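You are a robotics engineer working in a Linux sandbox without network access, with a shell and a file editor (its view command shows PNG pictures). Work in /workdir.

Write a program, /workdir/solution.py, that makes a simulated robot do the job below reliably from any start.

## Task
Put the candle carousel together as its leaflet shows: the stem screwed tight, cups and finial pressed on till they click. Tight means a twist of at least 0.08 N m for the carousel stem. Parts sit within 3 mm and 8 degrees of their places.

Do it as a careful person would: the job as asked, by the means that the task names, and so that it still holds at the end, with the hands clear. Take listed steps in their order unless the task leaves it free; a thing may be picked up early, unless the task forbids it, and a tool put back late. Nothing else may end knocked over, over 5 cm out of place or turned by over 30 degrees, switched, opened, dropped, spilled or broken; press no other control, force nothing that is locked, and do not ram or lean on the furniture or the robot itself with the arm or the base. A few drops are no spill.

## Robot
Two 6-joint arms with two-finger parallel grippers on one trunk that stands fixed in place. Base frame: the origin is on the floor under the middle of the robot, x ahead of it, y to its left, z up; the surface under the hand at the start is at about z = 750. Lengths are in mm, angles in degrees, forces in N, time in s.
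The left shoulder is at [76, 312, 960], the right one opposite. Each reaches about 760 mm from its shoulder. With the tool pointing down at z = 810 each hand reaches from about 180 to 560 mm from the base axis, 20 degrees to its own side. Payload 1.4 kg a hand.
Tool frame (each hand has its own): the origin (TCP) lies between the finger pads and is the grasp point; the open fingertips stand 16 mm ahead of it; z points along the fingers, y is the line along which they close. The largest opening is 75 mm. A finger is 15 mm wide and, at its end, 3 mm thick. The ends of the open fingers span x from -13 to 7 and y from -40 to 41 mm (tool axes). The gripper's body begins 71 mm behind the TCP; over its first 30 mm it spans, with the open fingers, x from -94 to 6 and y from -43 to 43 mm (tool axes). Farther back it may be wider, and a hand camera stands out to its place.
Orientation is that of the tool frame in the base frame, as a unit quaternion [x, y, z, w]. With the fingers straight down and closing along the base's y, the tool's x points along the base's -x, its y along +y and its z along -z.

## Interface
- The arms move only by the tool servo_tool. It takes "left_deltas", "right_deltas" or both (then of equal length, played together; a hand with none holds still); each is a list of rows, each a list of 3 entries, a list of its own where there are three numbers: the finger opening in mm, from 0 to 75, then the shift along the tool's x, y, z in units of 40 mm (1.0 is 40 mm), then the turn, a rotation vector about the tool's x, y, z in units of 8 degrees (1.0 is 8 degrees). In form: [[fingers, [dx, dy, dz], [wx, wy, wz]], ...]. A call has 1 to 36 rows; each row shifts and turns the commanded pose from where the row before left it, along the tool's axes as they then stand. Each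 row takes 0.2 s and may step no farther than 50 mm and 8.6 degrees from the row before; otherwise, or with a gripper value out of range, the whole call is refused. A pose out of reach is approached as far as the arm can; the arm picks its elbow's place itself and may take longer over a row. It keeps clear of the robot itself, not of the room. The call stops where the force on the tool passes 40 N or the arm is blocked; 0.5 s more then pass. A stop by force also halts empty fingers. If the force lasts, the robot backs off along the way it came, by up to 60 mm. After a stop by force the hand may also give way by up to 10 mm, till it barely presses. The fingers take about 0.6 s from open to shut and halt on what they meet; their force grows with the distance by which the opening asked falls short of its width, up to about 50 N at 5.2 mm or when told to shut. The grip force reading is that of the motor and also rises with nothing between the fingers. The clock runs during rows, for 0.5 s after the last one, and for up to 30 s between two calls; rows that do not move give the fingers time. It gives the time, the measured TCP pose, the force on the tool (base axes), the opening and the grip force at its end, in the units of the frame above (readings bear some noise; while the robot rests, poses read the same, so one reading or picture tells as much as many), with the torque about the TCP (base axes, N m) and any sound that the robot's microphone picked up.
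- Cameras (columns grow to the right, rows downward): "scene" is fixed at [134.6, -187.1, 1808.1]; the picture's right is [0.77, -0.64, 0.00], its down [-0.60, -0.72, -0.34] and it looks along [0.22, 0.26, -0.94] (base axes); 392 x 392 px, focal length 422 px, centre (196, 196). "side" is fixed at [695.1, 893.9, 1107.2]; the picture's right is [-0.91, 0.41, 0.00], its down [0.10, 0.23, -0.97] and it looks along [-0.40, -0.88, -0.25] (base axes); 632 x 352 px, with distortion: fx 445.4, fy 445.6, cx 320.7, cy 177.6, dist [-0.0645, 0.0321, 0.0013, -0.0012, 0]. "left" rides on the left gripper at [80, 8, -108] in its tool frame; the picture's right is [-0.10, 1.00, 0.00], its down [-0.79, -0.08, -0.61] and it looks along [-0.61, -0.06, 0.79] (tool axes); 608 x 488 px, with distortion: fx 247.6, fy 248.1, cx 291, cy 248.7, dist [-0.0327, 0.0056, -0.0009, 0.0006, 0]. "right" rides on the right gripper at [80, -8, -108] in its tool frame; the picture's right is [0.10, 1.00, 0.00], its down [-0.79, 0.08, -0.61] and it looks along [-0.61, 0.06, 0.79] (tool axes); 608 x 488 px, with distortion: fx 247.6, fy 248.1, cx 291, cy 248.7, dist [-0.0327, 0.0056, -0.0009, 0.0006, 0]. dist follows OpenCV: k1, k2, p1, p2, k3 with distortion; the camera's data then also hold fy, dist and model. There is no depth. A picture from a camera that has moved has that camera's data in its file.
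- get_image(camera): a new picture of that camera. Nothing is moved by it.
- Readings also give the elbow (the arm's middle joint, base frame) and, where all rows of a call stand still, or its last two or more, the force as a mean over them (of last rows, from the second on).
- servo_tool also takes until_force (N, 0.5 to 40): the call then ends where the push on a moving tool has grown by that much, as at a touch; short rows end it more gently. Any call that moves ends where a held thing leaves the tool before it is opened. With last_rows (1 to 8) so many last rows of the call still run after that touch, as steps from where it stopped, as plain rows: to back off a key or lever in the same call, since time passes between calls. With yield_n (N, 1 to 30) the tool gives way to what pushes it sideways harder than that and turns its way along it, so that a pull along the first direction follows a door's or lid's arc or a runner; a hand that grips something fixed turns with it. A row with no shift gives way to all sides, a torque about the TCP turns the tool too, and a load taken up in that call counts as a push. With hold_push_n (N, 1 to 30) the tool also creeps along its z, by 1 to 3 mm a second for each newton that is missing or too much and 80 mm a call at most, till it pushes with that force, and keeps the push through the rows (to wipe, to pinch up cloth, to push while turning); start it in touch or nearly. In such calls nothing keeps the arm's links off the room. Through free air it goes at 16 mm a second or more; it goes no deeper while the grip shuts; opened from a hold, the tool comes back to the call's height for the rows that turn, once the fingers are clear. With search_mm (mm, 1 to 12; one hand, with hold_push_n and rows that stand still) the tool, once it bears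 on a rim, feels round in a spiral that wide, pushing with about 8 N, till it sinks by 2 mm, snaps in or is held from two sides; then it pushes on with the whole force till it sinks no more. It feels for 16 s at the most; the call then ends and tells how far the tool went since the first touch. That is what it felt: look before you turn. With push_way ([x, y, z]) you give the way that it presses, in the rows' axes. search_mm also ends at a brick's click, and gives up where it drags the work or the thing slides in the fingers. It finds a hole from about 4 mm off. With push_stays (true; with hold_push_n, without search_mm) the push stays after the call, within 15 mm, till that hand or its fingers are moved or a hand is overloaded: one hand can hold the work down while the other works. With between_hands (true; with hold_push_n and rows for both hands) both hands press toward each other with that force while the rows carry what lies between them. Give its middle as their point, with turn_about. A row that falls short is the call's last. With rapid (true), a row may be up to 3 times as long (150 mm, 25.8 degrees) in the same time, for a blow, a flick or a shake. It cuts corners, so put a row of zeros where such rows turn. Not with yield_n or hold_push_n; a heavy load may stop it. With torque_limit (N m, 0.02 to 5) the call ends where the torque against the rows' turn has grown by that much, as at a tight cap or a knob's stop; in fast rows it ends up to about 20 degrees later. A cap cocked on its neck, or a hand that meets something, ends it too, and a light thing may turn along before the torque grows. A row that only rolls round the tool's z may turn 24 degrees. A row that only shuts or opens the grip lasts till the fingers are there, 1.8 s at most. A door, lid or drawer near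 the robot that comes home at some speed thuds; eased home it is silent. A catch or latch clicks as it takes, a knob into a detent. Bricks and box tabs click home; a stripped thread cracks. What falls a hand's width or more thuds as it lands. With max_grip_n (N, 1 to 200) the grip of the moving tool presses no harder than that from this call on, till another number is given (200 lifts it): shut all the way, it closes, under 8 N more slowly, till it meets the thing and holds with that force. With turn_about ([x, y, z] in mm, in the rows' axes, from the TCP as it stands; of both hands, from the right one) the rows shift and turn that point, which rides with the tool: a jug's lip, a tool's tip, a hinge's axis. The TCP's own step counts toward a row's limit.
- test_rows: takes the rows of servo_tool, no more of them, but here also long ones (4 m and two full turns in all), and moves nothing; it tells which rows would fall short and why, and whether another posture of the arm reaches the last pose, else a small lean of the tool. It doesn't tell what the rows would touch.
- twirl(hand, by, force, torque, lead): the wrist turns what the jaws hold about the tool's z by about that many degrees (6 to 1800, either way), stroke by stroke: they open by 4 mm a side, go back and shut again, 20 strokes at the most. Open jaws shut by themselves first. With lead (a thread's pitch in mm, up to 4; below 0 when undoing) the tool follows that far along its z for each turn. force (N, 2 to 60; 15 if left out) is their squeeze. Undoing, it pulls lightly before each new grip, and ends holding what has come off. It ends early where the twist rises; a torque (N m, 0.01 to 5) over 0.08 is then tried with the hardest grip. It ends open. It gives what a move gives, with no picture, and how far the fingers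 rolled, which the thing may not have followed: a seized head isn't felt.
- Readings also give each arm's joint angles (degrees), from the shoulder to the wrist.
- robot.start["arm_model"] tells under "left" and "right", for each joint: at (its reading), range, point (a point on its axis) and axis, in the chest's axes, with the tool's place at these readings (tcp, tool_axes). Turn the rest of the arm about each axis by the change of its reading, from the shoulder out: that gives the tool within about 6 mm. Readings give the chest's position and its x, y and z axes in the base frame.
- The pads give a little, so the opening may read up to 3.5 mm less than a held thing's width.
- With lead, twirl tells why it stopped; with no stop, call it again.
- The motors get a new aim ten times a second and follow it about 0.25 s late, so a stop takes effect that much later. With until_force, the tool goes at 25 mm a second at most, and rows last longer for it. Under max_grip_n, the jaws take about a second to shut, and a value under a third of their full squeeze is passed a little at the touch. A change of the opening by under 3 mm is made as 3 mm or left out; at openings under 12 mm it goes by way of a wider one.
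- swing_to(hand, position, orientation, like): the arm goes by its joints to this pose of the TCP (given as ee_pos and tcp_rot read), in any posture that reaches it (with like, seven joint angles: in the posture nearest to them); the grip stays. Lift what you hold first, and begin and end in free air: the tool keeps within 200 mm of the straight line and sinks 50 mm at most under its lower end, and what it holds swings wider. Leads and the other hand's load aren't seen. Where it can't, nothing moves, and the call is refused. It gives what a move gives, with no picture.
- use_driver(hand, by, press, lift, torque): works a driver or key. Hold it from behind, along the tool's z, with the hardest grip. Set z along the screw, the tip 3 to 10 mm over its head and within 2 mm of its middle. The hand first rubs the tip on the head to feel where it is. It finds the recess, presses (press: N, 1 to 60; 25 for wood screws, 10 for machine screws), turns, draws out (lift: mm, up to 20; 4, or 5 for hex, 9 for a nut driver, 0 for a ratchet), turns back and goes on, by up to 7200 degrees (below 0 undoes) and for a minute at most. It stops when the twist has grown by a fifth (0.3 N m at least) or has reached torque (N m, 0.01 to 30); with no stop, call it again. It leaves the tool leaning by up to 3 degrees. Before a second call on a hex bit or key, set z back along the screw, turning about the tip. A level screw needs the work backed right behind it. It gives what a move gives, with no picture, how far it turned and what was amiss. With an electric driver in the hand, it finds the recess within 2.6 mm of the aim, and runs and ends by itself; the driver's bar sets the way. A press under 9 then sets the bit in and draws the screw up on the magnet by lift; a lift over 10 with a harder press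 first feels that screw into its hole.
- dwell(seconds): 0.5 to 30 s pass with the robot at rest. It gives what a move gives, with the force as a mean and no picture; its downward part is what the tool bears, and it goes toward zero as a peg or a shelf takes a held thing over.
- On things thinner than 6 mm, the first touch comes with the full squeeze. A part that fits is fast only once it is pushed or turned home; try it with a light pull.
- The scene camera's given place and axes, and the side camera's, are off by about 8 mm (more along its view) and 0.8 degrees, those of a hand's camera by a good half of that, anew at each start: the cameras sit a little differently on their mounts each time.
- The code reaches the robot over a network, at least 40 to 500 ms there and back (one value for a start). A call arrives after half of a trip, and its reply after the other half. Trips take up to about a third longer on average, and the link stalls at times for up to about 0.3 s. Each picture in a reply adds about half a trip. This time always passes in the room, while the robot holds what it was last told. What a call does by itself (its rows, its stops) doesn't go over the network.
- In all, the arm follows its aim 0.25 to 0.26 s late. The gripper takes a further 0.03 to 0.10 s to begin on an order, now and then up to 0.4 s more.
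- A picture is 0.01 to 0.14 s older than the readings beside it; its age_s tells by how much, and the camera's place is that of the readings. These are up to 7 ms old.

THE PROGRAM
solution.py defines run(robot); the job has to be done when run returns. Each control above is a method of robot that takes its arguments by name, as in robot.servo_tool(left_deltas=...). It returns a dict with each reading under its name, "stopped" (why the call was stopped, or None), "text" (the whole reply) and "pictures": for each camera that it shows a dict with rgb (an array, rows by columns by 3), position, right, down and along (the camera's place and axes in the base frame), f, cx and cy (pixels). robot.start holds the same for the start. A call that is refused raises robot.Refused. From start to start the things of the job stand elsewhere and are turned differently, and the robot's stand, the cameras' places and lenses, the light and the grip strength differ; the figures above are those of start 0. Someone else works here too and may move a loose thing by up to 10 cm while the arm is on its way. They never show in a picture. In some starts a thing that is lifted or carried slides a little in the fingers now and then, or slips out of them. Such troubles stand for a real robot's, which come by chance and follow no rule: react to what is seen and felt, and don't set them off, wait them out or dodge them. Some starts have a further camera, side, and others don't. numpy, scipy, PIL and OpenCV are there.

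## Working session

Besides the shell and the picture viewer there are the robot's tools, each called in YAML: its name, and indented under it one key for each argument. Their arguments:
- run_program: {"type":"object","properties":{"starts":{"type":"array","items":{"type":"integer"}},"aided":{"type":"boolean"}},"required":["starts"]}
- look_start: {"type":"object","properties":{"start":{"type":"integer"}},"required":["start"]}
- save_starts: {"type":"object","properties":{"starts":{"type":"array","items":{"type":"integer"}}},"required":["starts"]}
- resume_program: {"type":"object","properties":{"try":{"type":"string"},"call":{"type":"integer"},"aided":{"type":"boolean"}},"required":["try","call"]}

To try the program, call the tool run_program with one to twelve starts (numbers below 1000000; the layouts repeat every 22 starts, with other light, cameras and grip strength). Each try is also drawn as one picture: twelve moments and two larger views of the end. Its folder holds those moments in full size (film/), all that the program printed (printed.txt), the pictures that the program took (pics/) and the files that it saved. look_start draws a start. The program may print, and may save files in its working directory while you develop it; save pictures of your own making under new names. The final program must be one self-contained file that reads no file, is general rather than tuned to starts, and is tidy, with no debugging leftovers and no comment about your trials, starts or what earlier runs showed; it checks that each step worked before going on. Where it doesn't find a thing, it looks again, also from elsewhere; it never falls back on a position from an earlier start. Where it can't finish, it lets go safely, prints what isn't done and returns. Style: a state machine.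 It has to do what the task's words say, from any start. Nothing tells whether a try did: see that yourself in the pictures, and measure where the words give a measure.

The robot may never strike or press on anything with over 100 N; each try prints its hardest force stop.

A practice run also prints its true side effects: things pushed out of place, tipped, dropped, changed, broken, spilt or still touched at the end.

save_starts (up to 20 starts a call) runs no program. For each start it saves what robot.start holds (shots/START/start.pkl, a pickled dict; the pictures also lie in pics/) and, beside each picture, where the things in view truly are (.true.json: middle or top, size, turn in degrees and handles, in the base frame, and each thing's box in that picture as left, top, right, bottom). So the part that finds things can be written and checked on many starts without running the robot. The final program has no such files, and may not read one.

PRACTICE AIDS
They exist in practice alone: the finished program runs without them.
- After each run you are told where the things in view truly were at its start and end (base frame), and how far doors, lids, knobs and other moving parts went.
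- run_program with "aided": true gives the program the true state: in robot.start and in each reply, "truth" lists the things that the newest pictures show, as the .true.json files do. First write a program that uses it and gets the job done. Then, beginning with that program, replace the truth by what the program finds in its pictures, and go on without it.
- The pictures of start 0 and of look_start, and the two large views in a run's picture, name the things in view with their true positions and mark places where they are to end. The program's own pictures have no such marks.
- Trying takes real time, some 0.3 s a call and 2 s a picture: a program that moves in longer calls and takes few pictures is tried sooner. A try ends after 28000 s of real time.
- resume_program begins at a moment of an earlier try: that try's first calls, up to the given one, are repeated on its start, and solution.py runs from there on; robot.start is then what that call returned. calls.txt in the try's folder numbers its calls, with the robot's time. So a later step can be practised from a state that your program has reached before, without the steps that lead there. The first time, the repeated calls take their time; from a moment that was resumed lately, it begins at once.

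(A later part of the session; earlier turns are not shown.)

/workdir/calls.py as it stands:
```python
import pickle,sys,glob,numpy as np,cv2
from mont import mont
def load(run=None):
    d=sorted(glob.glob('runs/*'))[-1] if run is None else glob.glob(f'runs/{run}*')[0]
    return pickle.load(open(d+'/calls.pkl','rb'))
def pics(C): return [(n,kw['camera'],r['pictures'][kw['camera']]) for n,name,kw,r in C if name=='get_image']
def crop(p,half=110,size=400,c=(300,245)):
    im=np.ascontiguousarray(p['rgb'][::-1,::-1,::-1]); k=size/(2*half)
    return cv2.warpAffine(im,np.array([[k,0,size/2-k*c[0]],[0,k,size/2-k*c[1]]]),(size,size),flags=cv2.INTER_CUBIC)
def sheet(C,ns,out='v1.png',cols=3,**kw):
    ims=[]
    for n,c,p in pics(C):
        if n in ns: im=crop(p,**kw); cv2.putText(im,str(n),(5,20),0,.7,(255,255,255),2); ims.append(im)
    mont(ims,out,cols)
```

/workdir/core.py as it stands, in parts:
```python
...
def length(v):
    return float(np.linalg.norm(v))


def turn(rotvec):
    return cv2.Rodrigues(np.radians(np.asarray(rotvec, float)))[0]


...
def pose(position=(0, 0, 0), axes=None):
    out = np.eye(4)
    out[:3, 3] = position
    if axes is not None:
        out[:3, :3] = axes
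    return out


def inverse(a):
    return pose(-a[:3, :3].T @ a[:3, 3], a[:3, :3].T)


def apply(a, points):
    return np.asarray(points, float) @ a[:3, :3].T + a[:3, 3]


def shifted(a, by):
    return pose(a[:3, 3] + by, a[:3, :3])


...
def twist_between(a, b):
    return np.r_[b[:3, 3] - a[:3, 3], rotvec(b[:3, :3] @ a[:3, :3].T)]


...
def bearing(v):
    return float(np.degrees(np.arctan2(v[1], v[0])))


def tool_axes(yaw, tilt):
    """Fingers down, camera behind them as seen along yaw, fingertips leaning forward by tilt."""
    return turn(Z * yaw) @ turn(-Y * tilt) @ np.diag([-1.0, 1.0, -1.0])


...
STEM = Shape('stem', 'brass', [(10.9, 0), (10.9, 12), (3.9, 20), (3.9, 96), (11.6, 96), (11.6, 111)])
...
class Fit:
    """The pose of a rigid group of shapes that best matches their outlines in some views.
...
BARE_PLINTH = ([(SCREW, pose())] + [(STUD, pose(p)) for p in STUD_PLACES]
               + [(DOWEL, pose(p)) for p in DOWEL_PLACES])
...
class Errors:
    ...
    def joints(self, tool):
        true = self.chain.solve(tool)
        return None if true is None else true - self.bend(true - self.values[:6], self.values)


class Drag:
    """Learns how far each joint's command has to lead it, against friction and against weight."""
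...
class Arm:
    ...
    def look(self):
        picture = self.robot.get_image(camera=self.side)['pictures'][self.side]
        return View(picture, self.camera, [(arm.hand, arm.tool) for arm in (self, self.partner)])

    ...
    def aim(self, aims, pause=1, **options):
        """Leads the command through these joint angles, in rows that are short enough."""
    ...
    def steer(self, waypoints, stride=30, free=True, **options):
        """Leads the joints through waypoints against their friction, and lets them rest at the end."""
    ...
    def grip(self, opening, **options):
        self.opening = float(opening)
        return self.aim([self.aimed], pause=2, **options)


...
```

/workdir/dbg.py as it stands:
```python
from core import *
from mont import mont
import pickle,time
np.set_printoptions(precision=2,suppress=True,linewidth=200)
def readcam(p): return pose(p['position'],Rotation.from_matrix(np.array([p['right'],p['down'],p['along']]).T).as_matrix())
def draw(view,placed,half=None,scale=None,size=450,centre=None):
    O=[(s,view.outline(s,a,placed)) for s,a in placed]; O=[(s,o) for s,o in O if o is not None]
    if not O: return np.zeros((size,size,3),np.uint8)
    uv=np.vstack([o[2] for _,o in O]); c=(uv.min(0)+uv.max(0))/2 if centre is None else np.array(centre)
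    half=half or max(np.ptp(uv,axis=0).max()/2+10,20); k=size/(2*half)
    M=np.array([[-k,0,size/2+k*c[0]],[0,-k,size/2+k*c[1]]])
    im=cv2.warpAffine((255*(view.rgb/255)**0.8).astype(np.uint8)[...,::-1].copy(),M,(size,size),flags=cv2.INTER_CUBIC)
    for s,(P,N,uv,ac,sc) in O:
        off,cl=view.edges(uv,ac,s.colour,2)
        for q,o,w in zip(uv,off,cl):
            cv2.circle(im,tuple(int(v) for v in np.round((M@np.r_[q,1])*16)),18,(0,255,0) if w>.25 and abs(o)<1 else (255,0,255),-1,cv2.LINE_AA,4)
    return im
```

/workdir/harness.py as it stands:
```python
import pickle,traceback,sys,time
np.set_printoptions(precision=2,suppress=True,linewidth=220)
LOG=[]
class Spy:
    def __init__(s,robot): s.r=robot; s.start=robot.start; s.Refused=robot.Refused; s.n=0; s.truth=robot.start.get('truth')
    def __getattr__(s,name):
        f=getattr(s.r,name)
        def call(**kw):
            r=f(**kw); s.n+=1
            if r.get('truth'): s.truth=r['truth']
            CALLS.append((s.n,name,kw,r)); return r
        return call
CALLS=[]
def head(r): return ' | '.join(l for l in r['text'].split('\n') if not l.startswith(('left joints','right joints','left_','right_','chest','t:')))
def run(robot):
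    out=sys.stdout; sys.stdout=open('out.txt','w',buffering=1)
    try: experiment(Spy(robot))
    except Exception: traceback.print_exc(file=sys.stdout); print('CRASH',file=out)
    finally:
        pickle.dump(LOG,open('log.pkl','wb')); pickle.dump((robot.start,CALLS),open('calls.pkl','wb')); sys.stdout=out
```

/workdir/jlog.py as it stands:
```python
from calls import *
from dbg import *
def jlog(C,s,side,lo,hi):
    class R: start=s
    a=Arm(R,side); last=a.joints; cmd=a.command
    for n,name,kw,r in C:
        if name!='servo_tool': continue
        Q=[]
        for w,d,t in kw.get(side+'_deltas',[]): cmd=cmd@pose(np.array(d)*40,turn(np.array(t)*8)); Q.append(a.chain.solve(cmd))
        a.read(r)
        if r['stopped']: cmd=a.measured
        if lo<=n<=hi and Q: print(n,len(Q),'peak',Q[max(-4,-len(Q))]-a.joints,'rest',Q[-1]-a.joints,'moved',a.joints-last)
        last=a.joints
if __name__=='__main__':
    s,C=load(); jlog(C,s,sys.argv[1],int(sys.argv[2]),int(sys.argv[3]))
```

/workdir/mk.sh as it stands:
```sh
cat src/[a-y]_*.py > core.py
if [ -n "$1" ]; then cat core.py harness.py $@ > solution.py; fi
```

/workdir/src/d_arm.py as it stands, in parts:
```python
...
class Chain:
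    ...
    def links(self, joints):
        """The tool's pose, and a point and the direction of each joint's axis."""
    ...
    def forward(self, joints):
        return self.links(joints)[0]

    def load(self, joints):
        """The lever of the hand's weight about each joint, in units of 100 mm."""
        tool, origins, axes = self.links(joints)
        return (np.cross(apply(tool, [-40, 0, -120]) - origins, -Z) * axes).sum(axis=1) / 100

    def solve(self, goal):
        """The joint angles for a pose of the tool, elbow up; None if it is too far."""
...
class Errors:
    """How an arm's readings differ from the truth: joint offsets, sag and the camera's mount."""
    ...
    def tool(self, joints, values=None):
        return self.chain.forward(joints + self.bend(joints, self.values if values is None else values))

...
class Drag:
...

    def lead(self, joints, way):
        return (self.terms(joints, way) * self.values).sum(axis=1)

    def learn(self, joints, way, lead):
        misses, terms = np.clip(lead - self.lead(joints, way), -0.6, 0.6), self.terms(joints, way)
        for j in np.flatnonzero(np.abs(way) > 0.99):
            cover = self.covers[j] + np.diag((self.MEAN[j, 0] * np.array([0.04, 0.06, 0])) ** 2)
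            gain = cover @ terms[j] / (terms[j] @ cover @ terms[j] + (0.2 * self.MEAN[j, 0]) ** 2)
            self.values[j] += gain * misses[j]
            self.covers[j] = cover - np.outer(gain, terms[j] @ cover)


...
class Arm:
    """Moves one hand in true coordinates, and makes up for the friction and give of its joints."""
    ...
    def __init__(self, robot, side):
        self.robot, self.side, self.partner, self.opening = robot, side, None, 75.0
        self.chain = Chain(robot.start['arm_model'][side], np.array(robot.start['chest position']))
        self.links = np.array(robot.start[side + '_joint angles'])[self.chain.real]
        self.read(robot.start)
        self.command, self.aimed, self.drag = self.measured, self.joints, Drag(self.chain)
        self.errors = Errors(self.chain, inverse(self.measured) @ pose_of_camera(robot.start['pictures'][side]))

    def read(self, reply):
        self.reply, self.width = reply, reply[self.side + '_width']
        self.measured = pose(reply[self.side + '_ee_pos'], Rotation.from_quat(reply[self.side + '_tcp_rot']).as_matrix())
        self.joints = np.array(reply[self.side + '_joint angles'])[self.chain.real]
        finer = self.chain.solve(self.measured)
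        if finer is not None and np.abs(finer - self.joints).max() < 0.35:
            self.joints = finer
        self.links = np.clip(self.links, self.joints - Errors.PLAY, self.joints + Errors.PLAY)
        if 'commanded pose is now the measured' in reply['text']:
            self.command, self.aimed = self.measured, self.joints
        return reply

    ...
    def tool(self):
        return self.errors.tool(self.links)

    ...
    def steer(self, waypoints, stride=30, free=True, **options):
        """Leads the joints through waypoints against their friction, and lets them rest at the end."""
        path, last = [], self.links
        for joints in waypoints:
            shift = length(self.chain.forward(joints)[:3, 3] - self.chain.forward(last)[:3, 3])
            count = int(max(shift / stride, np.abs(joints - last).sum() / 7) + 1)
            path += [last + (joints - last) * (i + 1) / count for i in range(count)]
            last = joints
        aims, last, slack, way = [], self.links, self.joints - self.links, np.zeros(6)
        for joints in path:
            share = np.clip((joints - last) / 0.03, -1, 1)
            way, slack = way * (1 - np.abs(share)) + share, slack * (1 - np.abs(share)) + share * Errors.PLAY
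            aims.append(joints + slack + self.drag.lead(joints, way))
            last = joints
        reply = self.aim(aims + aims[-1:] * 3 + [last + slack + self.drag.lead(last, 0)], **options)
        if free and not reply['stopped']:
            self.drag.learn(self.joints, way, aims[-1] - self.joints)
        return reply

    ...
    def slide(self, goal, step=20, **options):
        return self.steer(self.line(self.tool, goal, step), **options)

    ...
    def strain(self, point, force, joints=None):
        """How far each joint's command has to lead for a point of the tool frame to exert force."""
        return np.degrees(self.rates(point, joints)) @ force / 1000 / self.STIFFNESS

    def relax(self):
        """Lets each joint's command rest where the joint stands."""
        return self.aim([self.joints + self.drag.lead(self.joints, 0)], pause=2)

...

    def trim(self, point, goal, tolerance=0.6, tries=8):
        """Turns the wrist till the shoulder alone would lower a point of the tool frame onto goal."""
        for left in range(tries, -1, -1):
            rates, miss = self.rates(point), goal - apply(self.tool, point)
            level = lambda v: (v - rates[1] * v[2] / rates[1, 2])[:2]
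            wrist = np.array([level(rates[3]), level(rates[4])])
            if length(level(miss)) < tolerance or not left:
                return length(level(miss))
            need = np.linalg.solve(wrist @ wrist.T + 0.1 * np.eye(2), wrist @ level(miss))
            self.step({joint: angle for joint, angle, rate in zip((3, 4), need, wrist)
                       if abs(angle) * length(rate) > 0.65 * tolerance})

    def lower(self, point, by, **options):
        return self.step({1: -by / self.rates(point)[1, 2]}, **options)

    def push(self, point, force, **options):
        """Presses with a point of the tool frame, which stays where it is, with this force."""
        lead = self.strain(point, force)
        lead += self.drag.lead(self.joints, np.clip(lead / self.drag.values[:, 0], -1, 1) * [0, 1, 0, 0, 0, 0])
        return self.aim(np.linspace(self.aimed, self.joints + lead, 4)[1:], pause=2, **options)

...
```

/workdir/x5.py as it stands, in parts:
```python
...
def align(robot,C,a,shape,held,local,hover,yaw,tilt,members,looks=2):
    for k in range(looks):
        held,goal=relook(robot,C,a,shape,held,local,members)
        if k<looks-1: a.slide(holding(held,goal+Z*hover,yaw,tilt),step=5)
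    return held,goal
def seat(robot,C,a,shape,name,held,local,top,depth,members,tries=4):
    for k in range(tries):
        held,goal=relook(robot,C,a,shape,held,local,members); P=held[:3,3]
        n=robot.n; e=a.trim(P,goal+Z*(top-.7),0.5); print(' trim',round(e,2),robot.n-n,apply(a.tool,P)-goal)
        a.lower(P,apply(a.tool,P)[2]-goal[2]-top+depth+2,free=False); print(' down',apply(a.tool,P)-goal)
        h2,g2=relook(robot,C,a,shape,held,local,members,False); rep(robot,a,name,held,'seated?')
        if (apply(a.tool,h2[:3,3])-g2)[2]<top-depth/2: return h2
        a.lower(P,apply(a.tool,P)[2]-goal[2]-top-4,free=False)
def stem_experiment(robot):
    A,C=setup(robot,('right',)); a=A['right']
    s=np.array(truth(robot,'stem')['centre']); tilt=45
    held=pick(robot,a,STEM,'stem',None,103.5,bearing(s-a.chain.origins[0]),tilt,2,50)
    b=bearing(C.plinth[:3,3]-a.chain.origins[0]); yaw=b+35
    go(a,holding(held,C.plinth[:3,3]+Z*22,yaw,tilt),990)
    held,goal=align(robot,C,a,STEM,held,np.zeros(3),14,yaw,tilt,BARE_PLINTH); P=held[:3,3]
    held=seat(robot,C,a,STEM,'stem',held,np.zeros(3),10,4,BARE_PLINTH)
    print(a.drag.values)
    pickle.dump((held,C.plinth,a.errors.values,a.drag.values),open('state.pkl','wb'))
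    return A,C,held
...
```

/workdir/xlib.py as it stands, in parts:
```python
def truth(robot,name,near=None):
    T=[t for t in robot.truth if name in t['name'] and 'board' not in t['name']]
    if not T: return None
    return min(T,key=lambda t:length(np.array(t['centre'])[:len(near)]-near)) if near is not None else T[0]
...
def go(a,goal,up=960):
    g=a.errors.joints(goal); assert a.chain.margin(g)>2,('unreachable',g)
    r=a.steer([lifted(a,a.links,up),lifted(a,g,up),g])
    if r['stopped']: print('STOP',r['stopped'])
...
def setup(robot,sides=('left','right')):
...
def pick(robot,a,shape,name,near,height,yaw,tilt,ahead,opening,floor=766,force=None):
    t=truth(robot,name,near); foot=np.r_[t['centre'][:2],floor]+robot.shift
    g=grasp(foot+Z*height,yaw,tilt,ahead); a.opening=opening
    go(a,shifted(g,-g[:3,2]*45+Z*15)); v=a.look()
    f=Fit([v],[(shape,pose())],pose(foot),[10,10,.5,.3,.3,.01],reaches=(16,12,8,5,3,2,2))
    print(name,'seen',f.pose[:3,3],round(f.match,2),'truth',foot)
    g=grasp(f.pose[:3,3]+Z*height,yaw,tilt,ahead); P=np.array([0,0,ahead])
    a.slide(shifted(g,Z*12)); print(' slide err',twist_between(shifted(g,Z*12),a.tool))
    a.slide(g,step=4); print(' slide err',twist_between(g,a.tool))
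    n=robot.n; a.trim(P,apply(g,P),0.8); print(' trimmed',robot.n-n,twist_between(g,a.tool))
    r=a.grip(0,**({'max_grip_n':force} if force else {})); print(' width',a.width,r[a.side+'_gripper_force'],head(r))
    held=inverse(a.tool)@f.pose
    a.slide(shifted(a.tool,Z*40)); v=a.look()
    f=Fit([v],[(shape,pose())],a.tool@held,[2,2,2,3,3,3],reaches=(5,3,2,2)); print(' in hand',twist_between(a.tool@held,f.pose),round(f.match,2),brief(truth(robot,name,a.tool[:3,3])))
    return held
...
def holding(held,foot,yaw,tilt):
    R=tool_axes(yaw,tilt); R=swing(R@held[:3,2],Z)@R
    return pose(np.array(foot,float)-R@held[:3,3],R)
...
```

```bash
cd /workdir && python - <<'E'
s=open('src/d_arm.py').read()
a=s.index("        self.measured = pose(reply["); b=s.index("        self.links = np.clip(")
s=s[:a]+'''        measured = pose(reply[self.side + '_ee_pos'], Rotation.from_quat(reply[self.side + '_tcp_rot']).as_matrix())
        self.joints = self.chain.refine(np.array(reply[self.side + '_joint angles'])[self.chain.real], measured)
        self.measured = self.chain.forward(self.joints)
'''+s[b:]
s=s.replace('''    def load(self, joints):''','''    def refine(self, joints, tool):
        """The joint angles that agree best with rounded readings of both the joints and the tool."""
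        at, origins, axes = self.links(joints)
        rates = np.c_[np.radians(np.cross(axes, at[:3, 3] - origins)), axes]
        return joints + np.linalg.solve(rates @ rates.T + np.eye(6), rates @ twist_between(at, tool))

    def load(self, joints):''')
s=s.replace('''        self.robot, self.side, self.partner, self.opening = robot, side, None, 75.0
''','''        self.robot, self.side, self.partner, self.opening, self.weight = robot, side, None, 75.0, 0.0
''')
s=s.replace('''aims.append(joints + slack + self.drag.lead(joints, way))''','''aims.append(joints + slack + self.lead(joints, way))''')
s=s.replace('''[last + slack + self.drag.lead(last, 0)]''','''[last + slack + self.lead(last, 0)]''')
s=s.replace('''            self.drag.learn(self.joints, way, aims[-1] - self.joints)''','''            self.drag.learn(self.joints, way, aims[-1] - self.joints - self.lead(self.joints, way))''')
s=s.replace('''    def learn(self, joints, way, lead):
        misses, terms = np.clip(lead - self.lead(joints, way), -0.6, 0.6), self.terms(joints, way)''','''    def learn(self, joints, way, misses):
        misses, terms = np.clip(misses, -0.6, 0.6), self.terms(joints, way)''')
s=s.replace('''    def relax(self):''','''    def lead(self, joints, way):
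        return self.drag.lead(joints, way) + self.strain(np.zeros(3), Z * self.weight, joints)

    def relax(self):''')
s=s.replace("self.joints + self.drag.lead(self.joints, 0)]","self.joints + self.lead(self.joints, 0)]")
s=s.replace("lead += self.drag.lead(self.joints, np.clip","lead += self.lead(self.joints, np.clip")
open('src/d_arm.py','w').write(s)
s=open('xlib.py').read()
s=s.replace("    held=inverse(a.tool)@f.pose\n","    held=inverse(a.tool)@f.pose; a.weight={'stem':1.4,'cup':.5,'vane wheel':.5}.get(shape.name,0.1)\n")
open('xlib.py','w').write(s)
E
sed -i 's/Z\*22,yaw/Z*26,yaw/; s/np.zeros(3),14,yaw/np.zeros(3),16,yaw/' x5.py; sh mk.sh xlib.py x5.py; python jlog.py right 26 33
python - <<'E'
from calls import *
from dbg import *
s,C=load('015_start5')
class R: start=s
for side in ('left','right'):
    a=Arm(R,side); E=[]
    for n,name,kw,r in C:
        if name=='servo_tool':
            m=pose(r[side+'_ee_pos'], Rotation.from_quat(r[side+'_tcp_rot']).as_matrix()); q=np.array(r[side+'_joint angles'])[a.chain.real]
            E.append(twist_between(a.chain.forward(q),m))
    print(np.mean(E,0),np.std(E,0))
E
```

```text
26 7 peak [-0.13 -0.37 -0.25 -2.35 -1.23 -0.32] rest [-0.13 -0.37 -0.26 -1.76 -0.34 -0.32] moved [ 0.03  0.01  0.04 -0.16  0.01  0.03]
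27 7 peak [-0.16 -0.35 -0.24 -2.32 -1.23 -0.23] rest [-0.16 -0.35 -0.24 -1.64 -0.32 -0.23] moved [ 0.06 -0.04  0.07 -0.31 -0.05 -0.03]
28 6 peak [-0.19 -0.41 -0.31 -1.79 -0.32 -0.34] rest [-0.19 -0.41 -0.31 -1.04 -0.32 -0.34] moved [ 0.08  0.05  0.11 -0.74  0.01  0.03]
29 6 peak [-0.07 -0.44 -0.1  -1.99 -0.25 -0.23] rest [-0.07 -0.44 -0.1  -1.24 -0.25 -0.23] moved [-0.03 -0.02  0.12 -0.04 -0.01 -0.01]
30 6 peak [-0.14 -0.39 -0.19 -1.97 -0.31 -0.29] rest [-0.14 -0.39 -0.19 -1.19 -0.31 -0.29] moved [ 0.03  0.02 -0.01 -0.05  0.01  0.  ]
31 6 peak [-0.11 -0.48 -0.02 -2.18 -0.26 -0.22] rest [-0.11 -0.48 -0.02 -1.4  -0.27 -0.23] moved [ 0.    0.01  0.06  0.03 -0.   -0.02]
32 6 peak [-0.14 -0.57  0.23 -2.34 -0.28 -0.24] rest [-0.14 -0.57  0.23 -1.57 -0.28 -0.24] moved [ 0.03 -0.03  0.09 -0.08  0.01  0.02]
33 6 peak [-0.07 -0.56  0.21 -2.35 -0.24 -0.21] rest [-0.07 -0.56  0.21 -1.55 -0.24 -0.21] moved [-0.04 -0.03  0.07 -0.1  -0.02 -0.  ]
[ 0.07 -0.17  0.01 -0.01 -0.   -0.01] [0.2  0.22 0.21 0.05 0.06 0.07]
[-0.12 -0.08  0.05  0.01  0.   -0.01] [0.2  0.19 0.22 0.05 0.06 0.06]
```

run_program:
  starts: [3]
  aided: true

```text
start 3: the program ran to its end; ended at 108 s after 37 calls; force stops 0; side effects: cc stem is still touched; picture: runs/018_start3/film.png
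truly, at the start (base frame, mm): carousel plinth middle [515.0, 104.0, 766.0], turned -95.0 degrees; carousel candle middle [422.0, 375.0, 798.0], turned 90.0 degrees; carousel candle middle [512.0, 375.0, 798.0], turned 90.0 degrees; carousel candle middle [422.0, 425.0, 798.0], turned 90.0 degrees; carousel candle middle [512.0, 425.0, 798.0], turned 90.0 degrees; wooden fir tree middle [507.0, -225.0, 795.0], turned -90.0 degrees; wooden fir tree middle [427.0, -175.0, 795.0], turned -90.0 degrees; vane wheel middle [467.0, -95.0, 776.0], turned -90.0 degrees; candle cup middle [394.0, 264.0, 780.0], turned 86.0 degrees; candle cup middle [507.0, 260.0, 780.0], turned 90.0 degrees; candle cup middle [427.0, 320.0, 780.0], turned 90.0 degrees; candle cup middle [481.0, 314.0, 780.0], turned -121.0 degrees; carousel stem middle [427.0, -225.0, 836.0], turned -90.0 degrees; finial middle [507.0, -175.0, 781.0], turned -90.0 degrees; candle board middle [467.0, 345.0, 767.0], turned 0.0 degrees; trimmings board middle [467.0, -145.0, 762.0], turned -180.0 degrees
truly, at the end (base frame, mm): carousel plinth middle [515.0, 104.0, 766.0], turned -95.0 degrees; carousel candle middle [422.0, 375.0, 798.0], turned 90.0 degrees; carousel candle middle [512.0, 375.0, 798.0], turned 90.0 degrees; carousel candle middle [422.0, 425.0, 798.0], turned 90.0 degrees; carousel candle middle [512.0, 425.0, 798.0], turned 90.0 degrees; wooden fir tree middle [507.0, -225.0, 795.0], turned -90.0 degrees; wooden fir tree middle [427.0, -175.0, 795.0], turned -90.0 degrees; vane wheel middle [467.0, -95.0, 776.0], turned -90.0 degrees; candle cup middle [394.0, 264.0, 780.0], turned 86.0 degrees; candle cup middle [507.0, 260.0, 780.0], turned 90.0 degrees; candle cup middle [427.0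, 320.0, 780.0], turned 90.0 degrees; candle cup middle [481.0, 314.0, 780.0], turned -121.0 degrees; carousel stem middle [514.0, 104.0, 850.0], turned -24.0 degrees; finial middle [507.0, -175.0, 781.0], turned -90.0 degrees; candle carousel leaflet middle [760.0, 100.0, 883.0], turned -90.0 degrees; trimmings board middle [467.0, -145.0, 762.0], turned -180.0 degrees
```

```bash
cd /workdir && cat $(ls -d runs/* | tail -1)/out.txt; python jlog.py right 18 47
```

```text
 plinth 0.86 None
 plinth 0.95 [ 1.45  1.17  2.44  1.09 -0.75 -0.18]
 plinth 0.94 [ 1.43 -0.16  0.89 -0.08 -0.22 -0.13]
fingers True [ 0.12  0.02 -0.03  1.06  0.4  -3.77] [ 0.32 -1.15 -1.79  0.31  0.27 -0.08]
plinth [508.74 100.98 770.  ] [515. 104. 770.]
stem seen [ 420.38 -230.41  765.71] 0.62 truth [ 420.74 -228.02  766.  ]
 slide err [-2.35 -1.54 -3.74 -0.11  0.93 -0.05]
 slide err [ 1.   -0.63 -0.44 -0.07 -0.06 -0.04]
 trimmed 3 [ 0.12 -0.22 -0.84 -0.03  0.22  0.09]
 width 23.0 51.6 
 in hand [ 0.75  2.   -0.46  1.13 -0.17 -0.  ] 0.61 ([424.0, -227.0, 873.0], -90.0, 1)
 plinth 0.79 [ 0.24 -0.94  0.17 -0.37  0.41  0.17]
 in hand [-1.22  1.48 -0.41  0.8   0.8   0.01] 0.8 miss [-1.44  0.65 30.  ] lean [ 0.34 -1.13]
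 plinth 0.7 [-0.33  0.8   0.62 -0.22  0.44  0.3 ]
 in hand [ 0.16  0.23 -0.28 -0.4   0.02 -0.  ] 0.74 miss [ 0.78 -0.88 19.87] lean [-0.4   0.01]
 plinth 0.71 [-0.07  0.22  0.44 -0.2   0.32  0.19]
 in hand [-0.06  0.16 -0.22 -0.3   0.09 -0.  ] 0.72 miss [ 0.82 -0.55 19.47] lean [-0.3  0.3]
 trim 0.37 4 [ 2.29  1.5  20.5 ]
 down [-0.72 -0.72  8.07]
 in hand [ 0.24  0.21 -0.25 -0.36 -0.07  0.  ] 0.71 miss [-0.32 -0.28  8.54] lean [0.47 0.97]
33 seated? | ([514.0, 104.0, 851.0], -24.0, 1) PL ([515.0, 104.0, 766.0], -95.0, 0) foot [508.83 100.45 778.28] F [-2.3, -1.1, -1.8] T [0.01, 0.01, -0.01] w 23.0 lead [-0.01  0.35 -0.73 -1.04 -0.62 -0.12]  
 plinth 0.71 [-0.45  0.46  0.29 -0.15  0.06 -0.11]
 in hand [ 0.31  0.46 -0.56 -0.73 -0.04  0.01] 0.74 miss [-0.33  0.1   8.27] lean [0.39 1.39]
 trim 0.29 0 [-0.33  0.1   8.27]
 down [-0.47 -0.01  7.28]
 in hand [ 0.19  0.69 -0.97 -1.36  0.15  0.01] 0.78 miss [-0.11  0.9   7.01] lean [0.6  2.65]
37 seated? | ([514.0, 104.0, 850.0], -24.0, 1) PL ([515.0, 104.0, 766.0], -95.0, 0) foot [508.88 101.44 777.37] F [-3.0, -1.7, -1.2] T [0.01, 0.02, 0.0] w 23.0 lead [ 0.12  0.29 -0.76 -1.   -0.44 -0.09]  
[[ 0.43  0.06  0.  ]
 [ 1.04 -0.12  0.12]
 [ 0.94 -0.11 -0.08]
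 [ 1.13 -0.18  0.04]
 [ 0.98 -0.08 -0.74]
 [ 0.61 -0.11  0.  ]]
18 6 peak [-0.08 -0.07  0.    0.94  0.8  -0.19] rest [-0.08 -0.07  0.   -0.08 -0.06 -0.19] moved [ 0.08  0.03 -0.08  0.23  0.49  0.06]
19 3 peak [-0.03 -0.08  0.02 -0.07  0.16 -0.16] rest [-0.03 -0.08  0.02 -0.07  0.16 -0.16] moved [-0.05  0.01 -0.02 -0.01 -0.22 -0.03]
20 11 peak [-0.15 -1.11 -2.21  0.21 -0.13 -0.2 ] rest [-0.04 -0.12 -1.4  -0.81  0.01 -0.1 ] moved [-0.04 -5.73 -4.45 10.44 -0.05 -0.02]
22 36 peak [-1.67 -3.42  3.52 -1.89  0.83  1.5 ] rest [ 0.37  1.63 -3.23  0.8  -1.29 -0.91] moved [ 22.57  41.47 -72.62  28.47 -22.82 -26.29]
23 13 peak [ 0.54  1.25 -1.9  -0.01 -1.27 -0.65] rest [ 0.14  0.32 -0.98 -1.07 -0.43 -0.03] moved [  3.21  16.8  -12.54   5.53  -3.61  -4.23]
25 8 peak [ 0.54  1.32  0.12 -2.02  0.64 -0.74] rest [ 0.12  0.33 -0.85 -0.97 -0.2  -0.13] moved [ 0.29  0.11  1.87 -2.03  1.04 -0.45]
28 6 peak [ 0.04 -0.03 -0.76 -2.19 -1.59 -0.06] rest [ 0.04 -0.03 -0.76 -1.14 -0.71 -0.06] moved [ 0.01 -0.01  0.02 -0.38 -0.05 -0.05]
29 6 peak [ 0.08 -0.08 -0.65 -2.3  -1.6  -0.13] rest [ 0.08 -0.08 -0.65 -1.22 -0.67 -0.13] moved [-0.03  0.04 -0.09  0.04 -0.13  0.02]
30 6 peak [ 0.07 -0.04 -0.77 -2.25 -1.62 -0.11] rest [ 0.07 -0.04 -0.77 -1.14 -0.66 -0.11] moved [-0.02 -0.    0.03 -0.06 -0.06  0.  ]
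31 6 peak [ 0.07 -0.04 -0.73 -2.28 -1.55 -0.09] rest [ 0.07 -0.04 -0.73 -1.16 -0.58 -0.09] moved [-0.02  0.   -0.01 -0.02 -0.12 -0.02]
32 10 peak [-0.01  1.39 -0.74 -1.04 -0.62 -0.12] rest [-0.01  0.36 -0.74 -1.04 -0.62 -0.12] moved [ 0.06  1.22  0.01 -0.    0.06  0.01]
34 7 peak [-0.04 -1.57 -0.75 -1.06 -0.63 -0.13] rest [-0.04 -0.54 -0.75 -1.06 -0.63 -0.13] moved [ 0.09 -0.08  0.01 -0.01  0.08  0.02]
36 7 peak [ 0.11  1.33 -0.77 -0.99 -0.44 -0.09] rest [ 0.11  0.3  -0.77 -0.99 -0.44 -0.09] moved [-0.06  0.09  0.03 -0.05 -0.11 -0.01]
```

```bash
cd /workdir && cat > x6.py <<'E'
def experiment(robot):
    A={h:Arm(robot,h) for h in('left','right')}; A['left'].partner=A['right']; A['right'].partner=A['left']
    a=A['right']; go(a,pose([520,-100,960],tool_axes(20,35)),990); rng=np.random.default_rng(0)
    q0=a.joints.copy()
    for j in (3,4,1):
        for hold in (0,3):
            for rep in range(2):
                for sg in (1,-1):
                    row=[]
                    for amp in (0.7,0.9,1.1,1.3,1.5,1.7,2.0,2.3):
                        c=a.joints+a.lead(a.joints,0); q=a.joints.copy(); e=np.eye(6)[j]*sg*amp*Drag.MEAN[j,0]
                        a.aim([c+e]*(1+hold)+[c],pause=0); row.append(sg*(a.joints-q)[j])
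                    print('J',j,'hold',hold,'sg',sg,np.array(row))
                a.steer([q0])
    print(a.drag.values)
E
sh mk.sh xlib.py x6.py
```

```text
(no output)
```

run_program:
  starts: [3]

```text
start 3: the program ran to its end; ended at 359 s after 205 calls; force stops 0; side effects: none; picture: runs/019_start3/film.png
truly, at the start (base frame, mm): carousel plinth middle [515.0, 104.0, 766.0], turned -95.0 degrees; carousel candle middle [422.0, 375.0, 798.0], turned 90.0 degrees; carousel candle middle [512.0, 375.0, 798.0], turned 90.0 degrees; carousel candle middle [422.0, 425.0, 798.0], turned 90.0 degrees; carousel candle middle [512.0, 425.0, 798.0], turned 90.0 degrees; wooden fir tree middle [507.0, -225.0, 795.0], turned -90.0 degrees; wooden fir tree middle [427.0, -175.0, 795.0], turned -90.0 degrees; vane wheel middle [467.0, -95.0, 776.0], turned -90.0 degrees; candle cup middle [394.0, 264.0, 780.0], turned 86.0 degrees; candle cup middle [507.0, 260.0, 780.0], turned 90.0 degrees; candle cup middle [427.0, 320.0, 780.0], turned 90.0 degrees; candle cup middle [481.0, 314.0, 780.0], turned -121.0 degrees; carousel stem middle [427.0, -225.0, 836.0], turned -90.0 degrees; finial middle [507.0, -175.0, 781.0], turned -90.0 degrees; candle board middle [467.0, 345.0, 767.0], turned 0.0 degrees; trimmings board middle [467.0, -145.0, 762.0], turned -180.0 degrees
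truly, at the end (base frame, mm): carousel plinth middle [515.0, 104.0, 766.0], turned -95.0 degrees; carousel candle middle [422.0, 375.0, 798.0], turned 90.0 degrees; carousel candle middle [512.0, 375.0, 798.0], turned 90.0 degrees; carousel candle middle [422.0, 425.0, 798.0], turned 90.0 degrees; carousel candle middle [512.0, 425.0, 798.0], turned 90.0 degrees; wooden fir tree middle [507.0, -225.0, 795.0], turned -90.0 degrees; wooden fir tree middle [427.0, -175.0, 795.0], turned -90.0 degrees; vane wheel middle [467.0, -95.0, 776.0], turned -90.0 degrees; candle cup middle [394.0, 264.0, 780.0], turned 86.0 degrees; candle cup middle [507.0, 260.0, 780.0], turned 90.0 degrees; candle cup middle [427.0, 320.0, 780.0], turned 90.0 degrees; candle cup middle [481.0, 314.0, 780.0], turned -121.0 degrees; carousel stem middle [427.0, -225.0, 836.0], turned -90.0 degrees; finial middle [507.0, -175.0, 781.0], turned -90.0 degrees; trimmings board middle [467.0, -145.0, 762.0], turned -180.0 degrees; candle carousel leaflet middle [760.0, 100.0, 883.0], turned -90.0 degrees
```

```bash
cd /workdir && cat $(ls -d runs/* | tail -1)/out.txt
```

```text
J 3 hold 0 sg 1 [-0.04  0.   -0.04  0.02  0.07  0.    0.05  0.05]
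J 3 hold 0 sg -1 [ 0.07  0.02  0.    0.13 -0.02  0.23  0.39  0.38]
J 3 hold 0 sg 1 [-0.04  0.04 -0.01  0.01 -0.01  0.    0.    0.01]
J 3 hold 0 sg -1 [0.01 0.01 0.02 0.01 0.03 0.   0.21 0.22]
J 3 hold 3 sg 1 [-0.06  0.33  0.04 -0.01  0.38  0.05  1.    0.43]
J 3 hold 3 sg -1 [-0.01  0.04  0.    0.   -0.02  0.5   0.85  1.23]
J 3 hold 3 sg 1 [-0.01  0.01  0.    0.01  0.59  0.44  1.4   0.89]
J 3 hold 3 sg -1 [ 0.03  0.   -0.02  0.1   0.68  0.47  0.04  0.67]
J 4 hold 0 sg 1 [ 0.01  0.   -0.    0.01 -0.02  0.01 -0.    0.12]
J 4 hold 0 sg -1 [-0.02  0.02 -0.02  0.02  0.    0.05  0.04  0.1 ]
J 4 hold 0 sg 1 [-0.   -0.02 -0.   -0.    0.01  0.02 -0.02  0.23]
J 4 hold 0 sg -1 [-0.    0.02 -0.01 -0.01  0.02  0.09 -0.02  0.05]
J 4 hold 3 sg 1 [-0.01  0.02  0.   -0.   -0.01  0.24  0.44  0.44]
J 4 hold 3 sg -1 [-0.06 -0.   -0.01  0.16  0.12  0.23  0.43  0.67]
J 4 hold 3 sg 1 [ 0.02  0.    0.01 -0.   -0.    0.43  0.32  0.56]
J 4 hold 3 sg -1 [-0.06  0.04  0.   -0.    0.18  0.16  0.36  0.59]
J 1 hold 0 sg 1 [-0.01 -0.    0.02  0.   -0.02  0.01  0.26  0.3 ]
J 1 hold 0 sg -1 [ 0.01 -0.01  0.02 -0.02  0.    0.01  0.01  0.  ]
J 1 hold 0 sg 1 [ 0.08 -0.01  0.01  0.02  0.01  0.    0.06  0.35]
J 1 hold 0 sg -1 [ 0.01  0.    0.02 -0.02  0.01 -0.01  0.06  0.  ]
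J 1 hold 3 sg 1 [-0.01  0.01  0.    0.    0.51  0.02  0.61  0.83]
J 1 hold 3 sg -1 [0.02 0.02 0.02 0.53 0.88 1.02 0.2  1.29]
J 1 hold 3 sg 1 [ 0.01  0.02 -0.   -0.01  0.01  0.    0.9   1.05]
J 1 hold 3 sg -1 [ 0.   -0.02  0.03  0.02  0.08  1.13  1.31  1.73]
[[ 0.57  0.09  0.  ]
 [ 1.55  0.03 -0.06]
 [ 1.    0.32 -0.08]
 [ 1.15  0.09 -0.39]
 [ 0.92  0.13 -0.81]
 [ 0.69 -0.01  0.  ]]
```

```bash
cd /workdir && python - <<'E'
s=open('src/d_arm.py').read()
a=s.index("    def trim("); b=s.index("    def lower(")
s=s[:a]+'''    def tap(self, changes):
        """Like step, but by a short pulse, which moves a sticking joint in finer steps."""
        before, rest = self.links, self.joints + self.lead(self.joints, 0)
        angles = np.array([changes.get(j, 0) for j in range(6)])
        way, sides = np.sign(angles), (np.arange(6), (angles > 0).astype(int))
        slack = np.abs(self.links + way * Errors.PLAY - self.joints)
        pulse = self.drag.values[:, 0] * self.kick[sides] + 2.5 * (np.abs(angles) + slack)
        self.aim([rest + way * pulse, rest], pause=0)
        self.kick[sides] += np.abs(way) * np.clip(1.5 * way * (angles - self.links + before), -0.3, 0.3)

    def trim(self, point, goal, tolerance=0.5, tries=14):
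        """Turns the wrist till the shoulder alone would lower a point of the tool frame onto goal."""
        for left in range(tries, -1, -1):
            rates, miss = self.rates(point), goal - apply(self.tool, point)
            level = lambda v: (v - rates[1] * v[2] / rates[1, 2])[:2]
            wrist = np.array([level(rates[3]), level(rates[4])])
            if length(level(miss)) < tolerance or not left:
                return length(level(miss))
            need = np.linalg.solve(wrist @ wrist.T + 0.1 * np.eye(2), wrist @ level(miss))
            changes = {joint: angle for joint, angle, rate in zip((3, 4), need, wrist)
                       if abs(angle) * length(rate) > 0.6 * tolerance}
            (self.step if np.abs(need).max() > 0.7 else self.tap)(changes)

'''+s[b:]
s=s.replace('''        self.errors = Errors(self.chain, inverse''','''        self.kick = np.full((6, 2), 1.5)
        self.errors = Errors(self.chain, inverse''')
open('src/d_arm.py','w').write(s)
E
cat > x6.py <<'E'
def experiment(robot):
    A={h:Arm(robot,h) for h in('left','right')}; A['left'].partner=A['right']; A['right'].partner=A['left']
    a=A['right']; rng=np.random.default_rng(0); P=np.array([0,0,20.])
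    for k in range(16):
        g=pose([470+rng.uniform(-40,60),-100+rng.uniform(-60,60),960],tool_axes(20+rng.uniform(-30,30),rng.uniform(25,45)))
        go(a,shifted(g,Z*20),990); e0=apply(a.tool,P)-apply(shifted(g,Z*20),P); a.slide(g,step=5); e1=apply(a.tool,P)-apply(g,P); n=robot.n
        goal=apply(g,P)-Z*5; e=a.trim(P,goal,0.4); n=robot.n-n; z=apply(a.tool,P)[2]-goal[2]; a.lower(P,z+5); m=apply(a.tool,P)-goal; r=a.rates(P)[1]
        print(e0,e1,n,round(e,2),'cross',(m-r*m[2]/r[2])[:2],round(m[2],1),a.kick[3:5].ravel())
    print(a.drag.values)
E
sh mk.sh xlib.py x6.py
```

```text
(no output)
```

run_program:
  starts: [3]
  aided: true

```text
start 3: the program ran to its end; ended at 230 s after 93 calls; force stops 0; side effects: none; picture: runs/020_start3/film.png
truly, at the start (base frame, mm): carousel plinth middle [515.0, 104.0, 766.0], turned -95.0 degrees; carousel candle middle [422.0, 375.0, 798.0], turned 90.0 degrees; carousel candle middle [512.0, 375.0, 798.0], turned 90.0 degrees; carousel candle middle [422.0, 425.0, 798.0], turned 90.0 degrees; carousel candle middle [512.0, 425.0, 798.0], turned 90.0 degrees; wooden fir tree middle [507.0, -225.0, 795.0], turned -90.0 degrees; wooden fir tree middle [427.0, -175.0, 795.0], turned -90.0 degrees; vane wheel middle [467.0, -95.0, 776.0], turned -90.0 degrees; candle cup middle [394.0, 264.0, 780.0], turned 86.0 degrees; candle cup middle [507.0, 260.0, 780.0], turned 90.0 degrees; candle cup middle [427.0, 320.0, 780.0], turned 90.0 degrees; candle cup middle [481.0, 314.0, 780.0], turned -121.0 degrees; carousel stem middle [427.0, -225.0, 836.0], turned -90.0 degrees; finial middle [507.0, -175.0, 781.0], turned -90.0 degrees; candle board middle [467.0, 345.0, 767.0], turned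 0.0 degrees; trimmings board middle [467.0, -145.0, 762.0], turned -180.0 degrees
truly, at the end (base frame, mm): carousel plinth middle [515.0, 104.0, 766.0], turned -95.0 degrees; carousel candle middle [422.0, 375.0, 798.0], turned 90.0 degrees; carousel candle middle [512.0, 375.0, 798.0], turned 90.0 degrees; carousel candle middle [422.0, 425.0, 798.0], turned 90.0 degrees; carousel candle middle [512.0, 425.0, 798.0], turned 90.0 degrees; wooden fir tree middle [507.0, -225.0, 795.0], turned -90.0 degrees; wooden fir tree middle [427.0, -175.0, 795.0], turned -90.0 degrees; vane wheel middle [467.0, -95.0, 776.0], turned -90.0 degrees; candle cup middle [394.0, 264.0, 780.0], turned 86.0 degrees; candle cup middle [507.0, 260.0, 780.0], turned 90.0 degrees; candle cup middle [427.0, 320.0, 780.0], turned 90.0 degrees; candle cup middle [481.0, 314.0, 780.0], turned -121.0 degrees; carousel stem middle [427.0, -225.0, 836.0], turned -90.0 degrees; finial middle [507.0, -175.0, 781.0], turned -90.0 degrees; trimmings board middle [467.0, -145.0, 762.0], turned -180.0 degrees; candle board middle [467.0, 345.0, 767.0], turned 0.0 degrees
```

```bash
cd /workdir && cat $(ls -d runs/* | tail -1)/out.txt
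```

```text
[2.75 2.12 2.74] [ 0.27  0.7  -3.75] 3 0.08 cross [-0.23 -0.16] 0.3 [1.5  1.98 1.5  1.75]
[-1.73 -1.88  2.25] [-0.17  0.33  1.09] 0 0.38 cross [-0.47  0.09] -2.8 [1.5  1.98 1.5  1.75]
[-0.55 -0.99 -0.81] [-0.49 -0.36 -2.75] 6 0.3 cross [0.59 0.22] -7.7 [1.22 2.18 1.5  1.75]
[ 1.5  -2.58  1.83] [-0.25  0.36 -0.77] 1 0.17 cross [ 0.04 -0.01] -4.4 [1.32 2.18 1.5  1.7 ]
[1.32 0.53 2.73] [-0.66 -0.23  1.18] 1 0.19 cross [-0.21  0.02] -4.8 [1.32 2.18 1.5  1.7 ]
[ 0.81  0.91 -5.74] [-0.47  0.83  2.4 ] 2 0.22 cross [-0.53 -0.67] -5.9 [1.38 2.18 1.5  1.83]
[ 0.46  1.93 -1.08] [0.82 2.04 0.39] 6 0.38 cross [-0.38 -0.32] -5.2 [1.58 1.61 1.58 1.9 ]
[-0.31 -1.16  1.64] [ 0.13 -0.44 -1.31] 1 0.17 cross [0.17 0.18] -5.5 [1.58 1.61 1.54 1.9 ]
[-2.52 -1.95 -1.92] [-0.58 -0.65 -0.93] 3 0.37 cross [-0.26 -0.29] -5.7 [1.43 1.41 1.65 1.9 ]
[0.78 0.53 0.59] [ 1.   -0.09  2.06] 3 0.28 cross [-0.66 -0.07] -5.2 [1.51 1.18 1.3  1.6 ]
[-1.53 -1.99 -2.93] [0.23 0.79 0.65] 5 0.35 cross [-0.39 -0.24] -4.9 [1.51 1.77 1.3  1.44]
[ 0.97 -0.02  1.76] [ 0.04 -1.37 -1.89] 2 0.39 cross [-0.36  0.2 ] -5.4 [1.66 1.77 1.2  1.44]
[1.23 1.91 3.16] [ 0.79  0.05 -0.39] 4 0.37 cross [-0.02  0.23] -6.9 [1.31 1.29 1.24 1.66]
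[-0.56  2.    2.09] [-1.16  0.07 -3.89] 2 0.23 cross [-0.17  0.13] -5.1 [1.53 1.29 1.24 1.76]
[0.83 1.24 2.94] [ 0.06  0.56 -1.41] 1 0.32 cross [ 0.11 -0.16] -4.3 [1.53 1.29 1.24 1.69]
[-1.48  1.68 -2.29] [ 0.85  0.15 -0.18] 5 0.24 cross [-0.41 -0.28] -4.4 [1.35 1.58 1.42 1.69]
[[ 0.58 -0.13  0.  ]
 [ 1.57 -0.22 -0.03]
 [ 0.9  -0.01 -0.08]
 [ 0.99  0.26 -0.21]
 [ 0.91 -0.06 -0.69]
 [ 0.64 -0.12  0.  ]]
```

```bash
cd /workdir && cat > x7.py <<'E'
def about(p,centre,deg,dz=0):
    R=turn(Z*deg); return pose(centre+R@(p[:3,3]-centre)+Z*dz,R@p[:3,:3])
def experiment(robot):
    A,C=setup(robot,('right',)); a=A['right']
    s=np.array(truth(robot,'stem')['centre']); tilt=45
    held=pick(robot,a,STEM,'stem',None,103.5,bearing(s-a.chain.origins[0]),tilt,2,50)
    b=bearing(C.plinth[:3,3]-a.chain.origins[0]); yaw=b+38
    go(a,holding(held,C.plinth[:3,3]+Z*28,yaw,tilt),990)
    held,goal=align(robot,C,a,STEM,held,np.zeros(3),18,yaw,tilt,BARE_PLINTH); P=held[:3,3]
    h=seat(robot,C,a,STEM,'stem',held,np.zeros(3),10,2,BARE_PLINTH,1)
    for k in range(12):
        foot=apply(a.tool,P); g=holding(held,foot,yaw,tilt); a.weight=1.4-3 if k==0 else -2
        a.steer([a.errors.joints(about(g,foot,-d)) for d in range(0,77,4)],stride=8,free=False); rep(robot,a,'stem',held,'turned')
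        a.weight=0; a.relax(); a.grip(45)
        v=a.look(); rep(robot,a,'stem',held,'open')
        f=Fit([v],BARE_PLINTH[1:],C.plinth,[5,5,5,1,1,10],others=[(STEM,pose(foot))]); st=Fit([v],[(STEM,pose())],pose(f.pose[:3,3]+Z*(foot[2]-770),f.pose[:3,:3]),[3,3,5,2,2,.01])
        print('   plinth',round(f.match,2),twist_between(C.plinth,f.pose),'stem',round(st.match,2),twist_between(f.pose,st.pose)); C.plinth=pose(f.pose[:3,3],turn(Z*bearing(f.pose[:3,0])))
        foot=apply(st.pose,Z*103.5)-Z*103.5; g=holding(held,foot,yaw,tilt)
        a.steer([a.errors.joints(about(g,foot,-d)) for d in range(76,-1,-4)],stride=15); e=twist_between(g,a.tool); a.trim(np.zeros(3),g[:3,3],1); print('   back',e,twist_between(g,a.tool)); a.grip(0)
E
sh mk.sh xlib.py x5.py x7.py
```

```text
(no output)
```

run_program:
  starts: [3]
  aided: true

```text
start 3: the program ran to its end; ended at 484 s after 146 calls; force stops 0; side effects: none; picture: runs/021_start3/film.png
truly, at the start (base frame, mm): carousel plinth middle [515.0, 104.0, 766.0], turned -95.0 degrees; carousel candle middle [422.0, 375.0, 798.0], turned 90.0 degrees; carousel candle middle [512.0, 375.0, 798.0], turned 90.0 degrees; carousel candle middle [422.0, 425.0, 798.0], turned 90.0 degrees; carousel candle middle [512.0, 425.0, 798.0], turned 90.0 degrees; wooden fir tree middle [507.0, -225.0, 795.0], turned -90.0 degrees; wooden fir tree middle [427.0, -175.0, 795.0], turned -90.0 degrees; vane wheel middle [467.0, -95.0, 776.0], turned -90.0 degrees; candle cup middle [394.0, 264.0, 780.0], turned 86.0 degrees; candle cup middle [507.0, 260.0, 780.0], turned 90.0 degrees; candle cup middle [427.0, 320.0, 780.0], turned 90.0 degrees; candle cup middle [481.0, 314.0, 780.0], turned -121.0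 degrees; carousel stem middle [427.0, -225.0, 836.0], turned -90.0 degrees; finial middle [507.0, -175.0, 781.0], turned -90.0 degrees; candle board middle [467.0, 345.0, 767.0], turned 0.0 degrees; trimmings board middle [467.0, -145.0, 762.0], turned -180.0 degrees
truly, at the end (base frame, mm): carousel plinth middle [515.0, 104.0, 766.0], turned -95.0 degrees; carousel candle middle [422.0, 375.0, 798.0], turned 90.0 degrees; carousel candle middle [512.0, 375.0, 798.0], turned 90.0 degrees; carousel candle middle [422.0, 425.0, 798.0], turned 90.0 degrees; carousel candle middle [512.0, 425.0, 798.0], turned 90.0 degrees; wooden fir tree middle [507.0, -225.0, 795.0], turned -90.0 degrees; wooden fir tree middle [427.0, -175.0, 795.0], turned -90.0 degrees; vane wheel middle [467.0, -95.0, 776.0], turned -90.0 degrees; candle cup middle [394.0, 264.0, 780.0], turned 86.0 degrees; candle cup middle [507.0, 260.0, 780.0], turned 90.0 degrees; candle cup middle [427.0, 320.0, 780.0], turned 90.0 degrees; candle cup middle [481.0, 314.0, 780.0], turned -121.0 degrees; carousel stem middle [436.0, 128.0, 774.0], turned -108.0 degrees; finial middle [507.0, -175.0, 781.0], turned -90.0 degrees; candle carousel leaflet middle [760.0, 100.0, 883.0], turned -90.0 degrees; trimmings board middle [467.0, -145.0, 762.0], turned 180.0 degrees
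```

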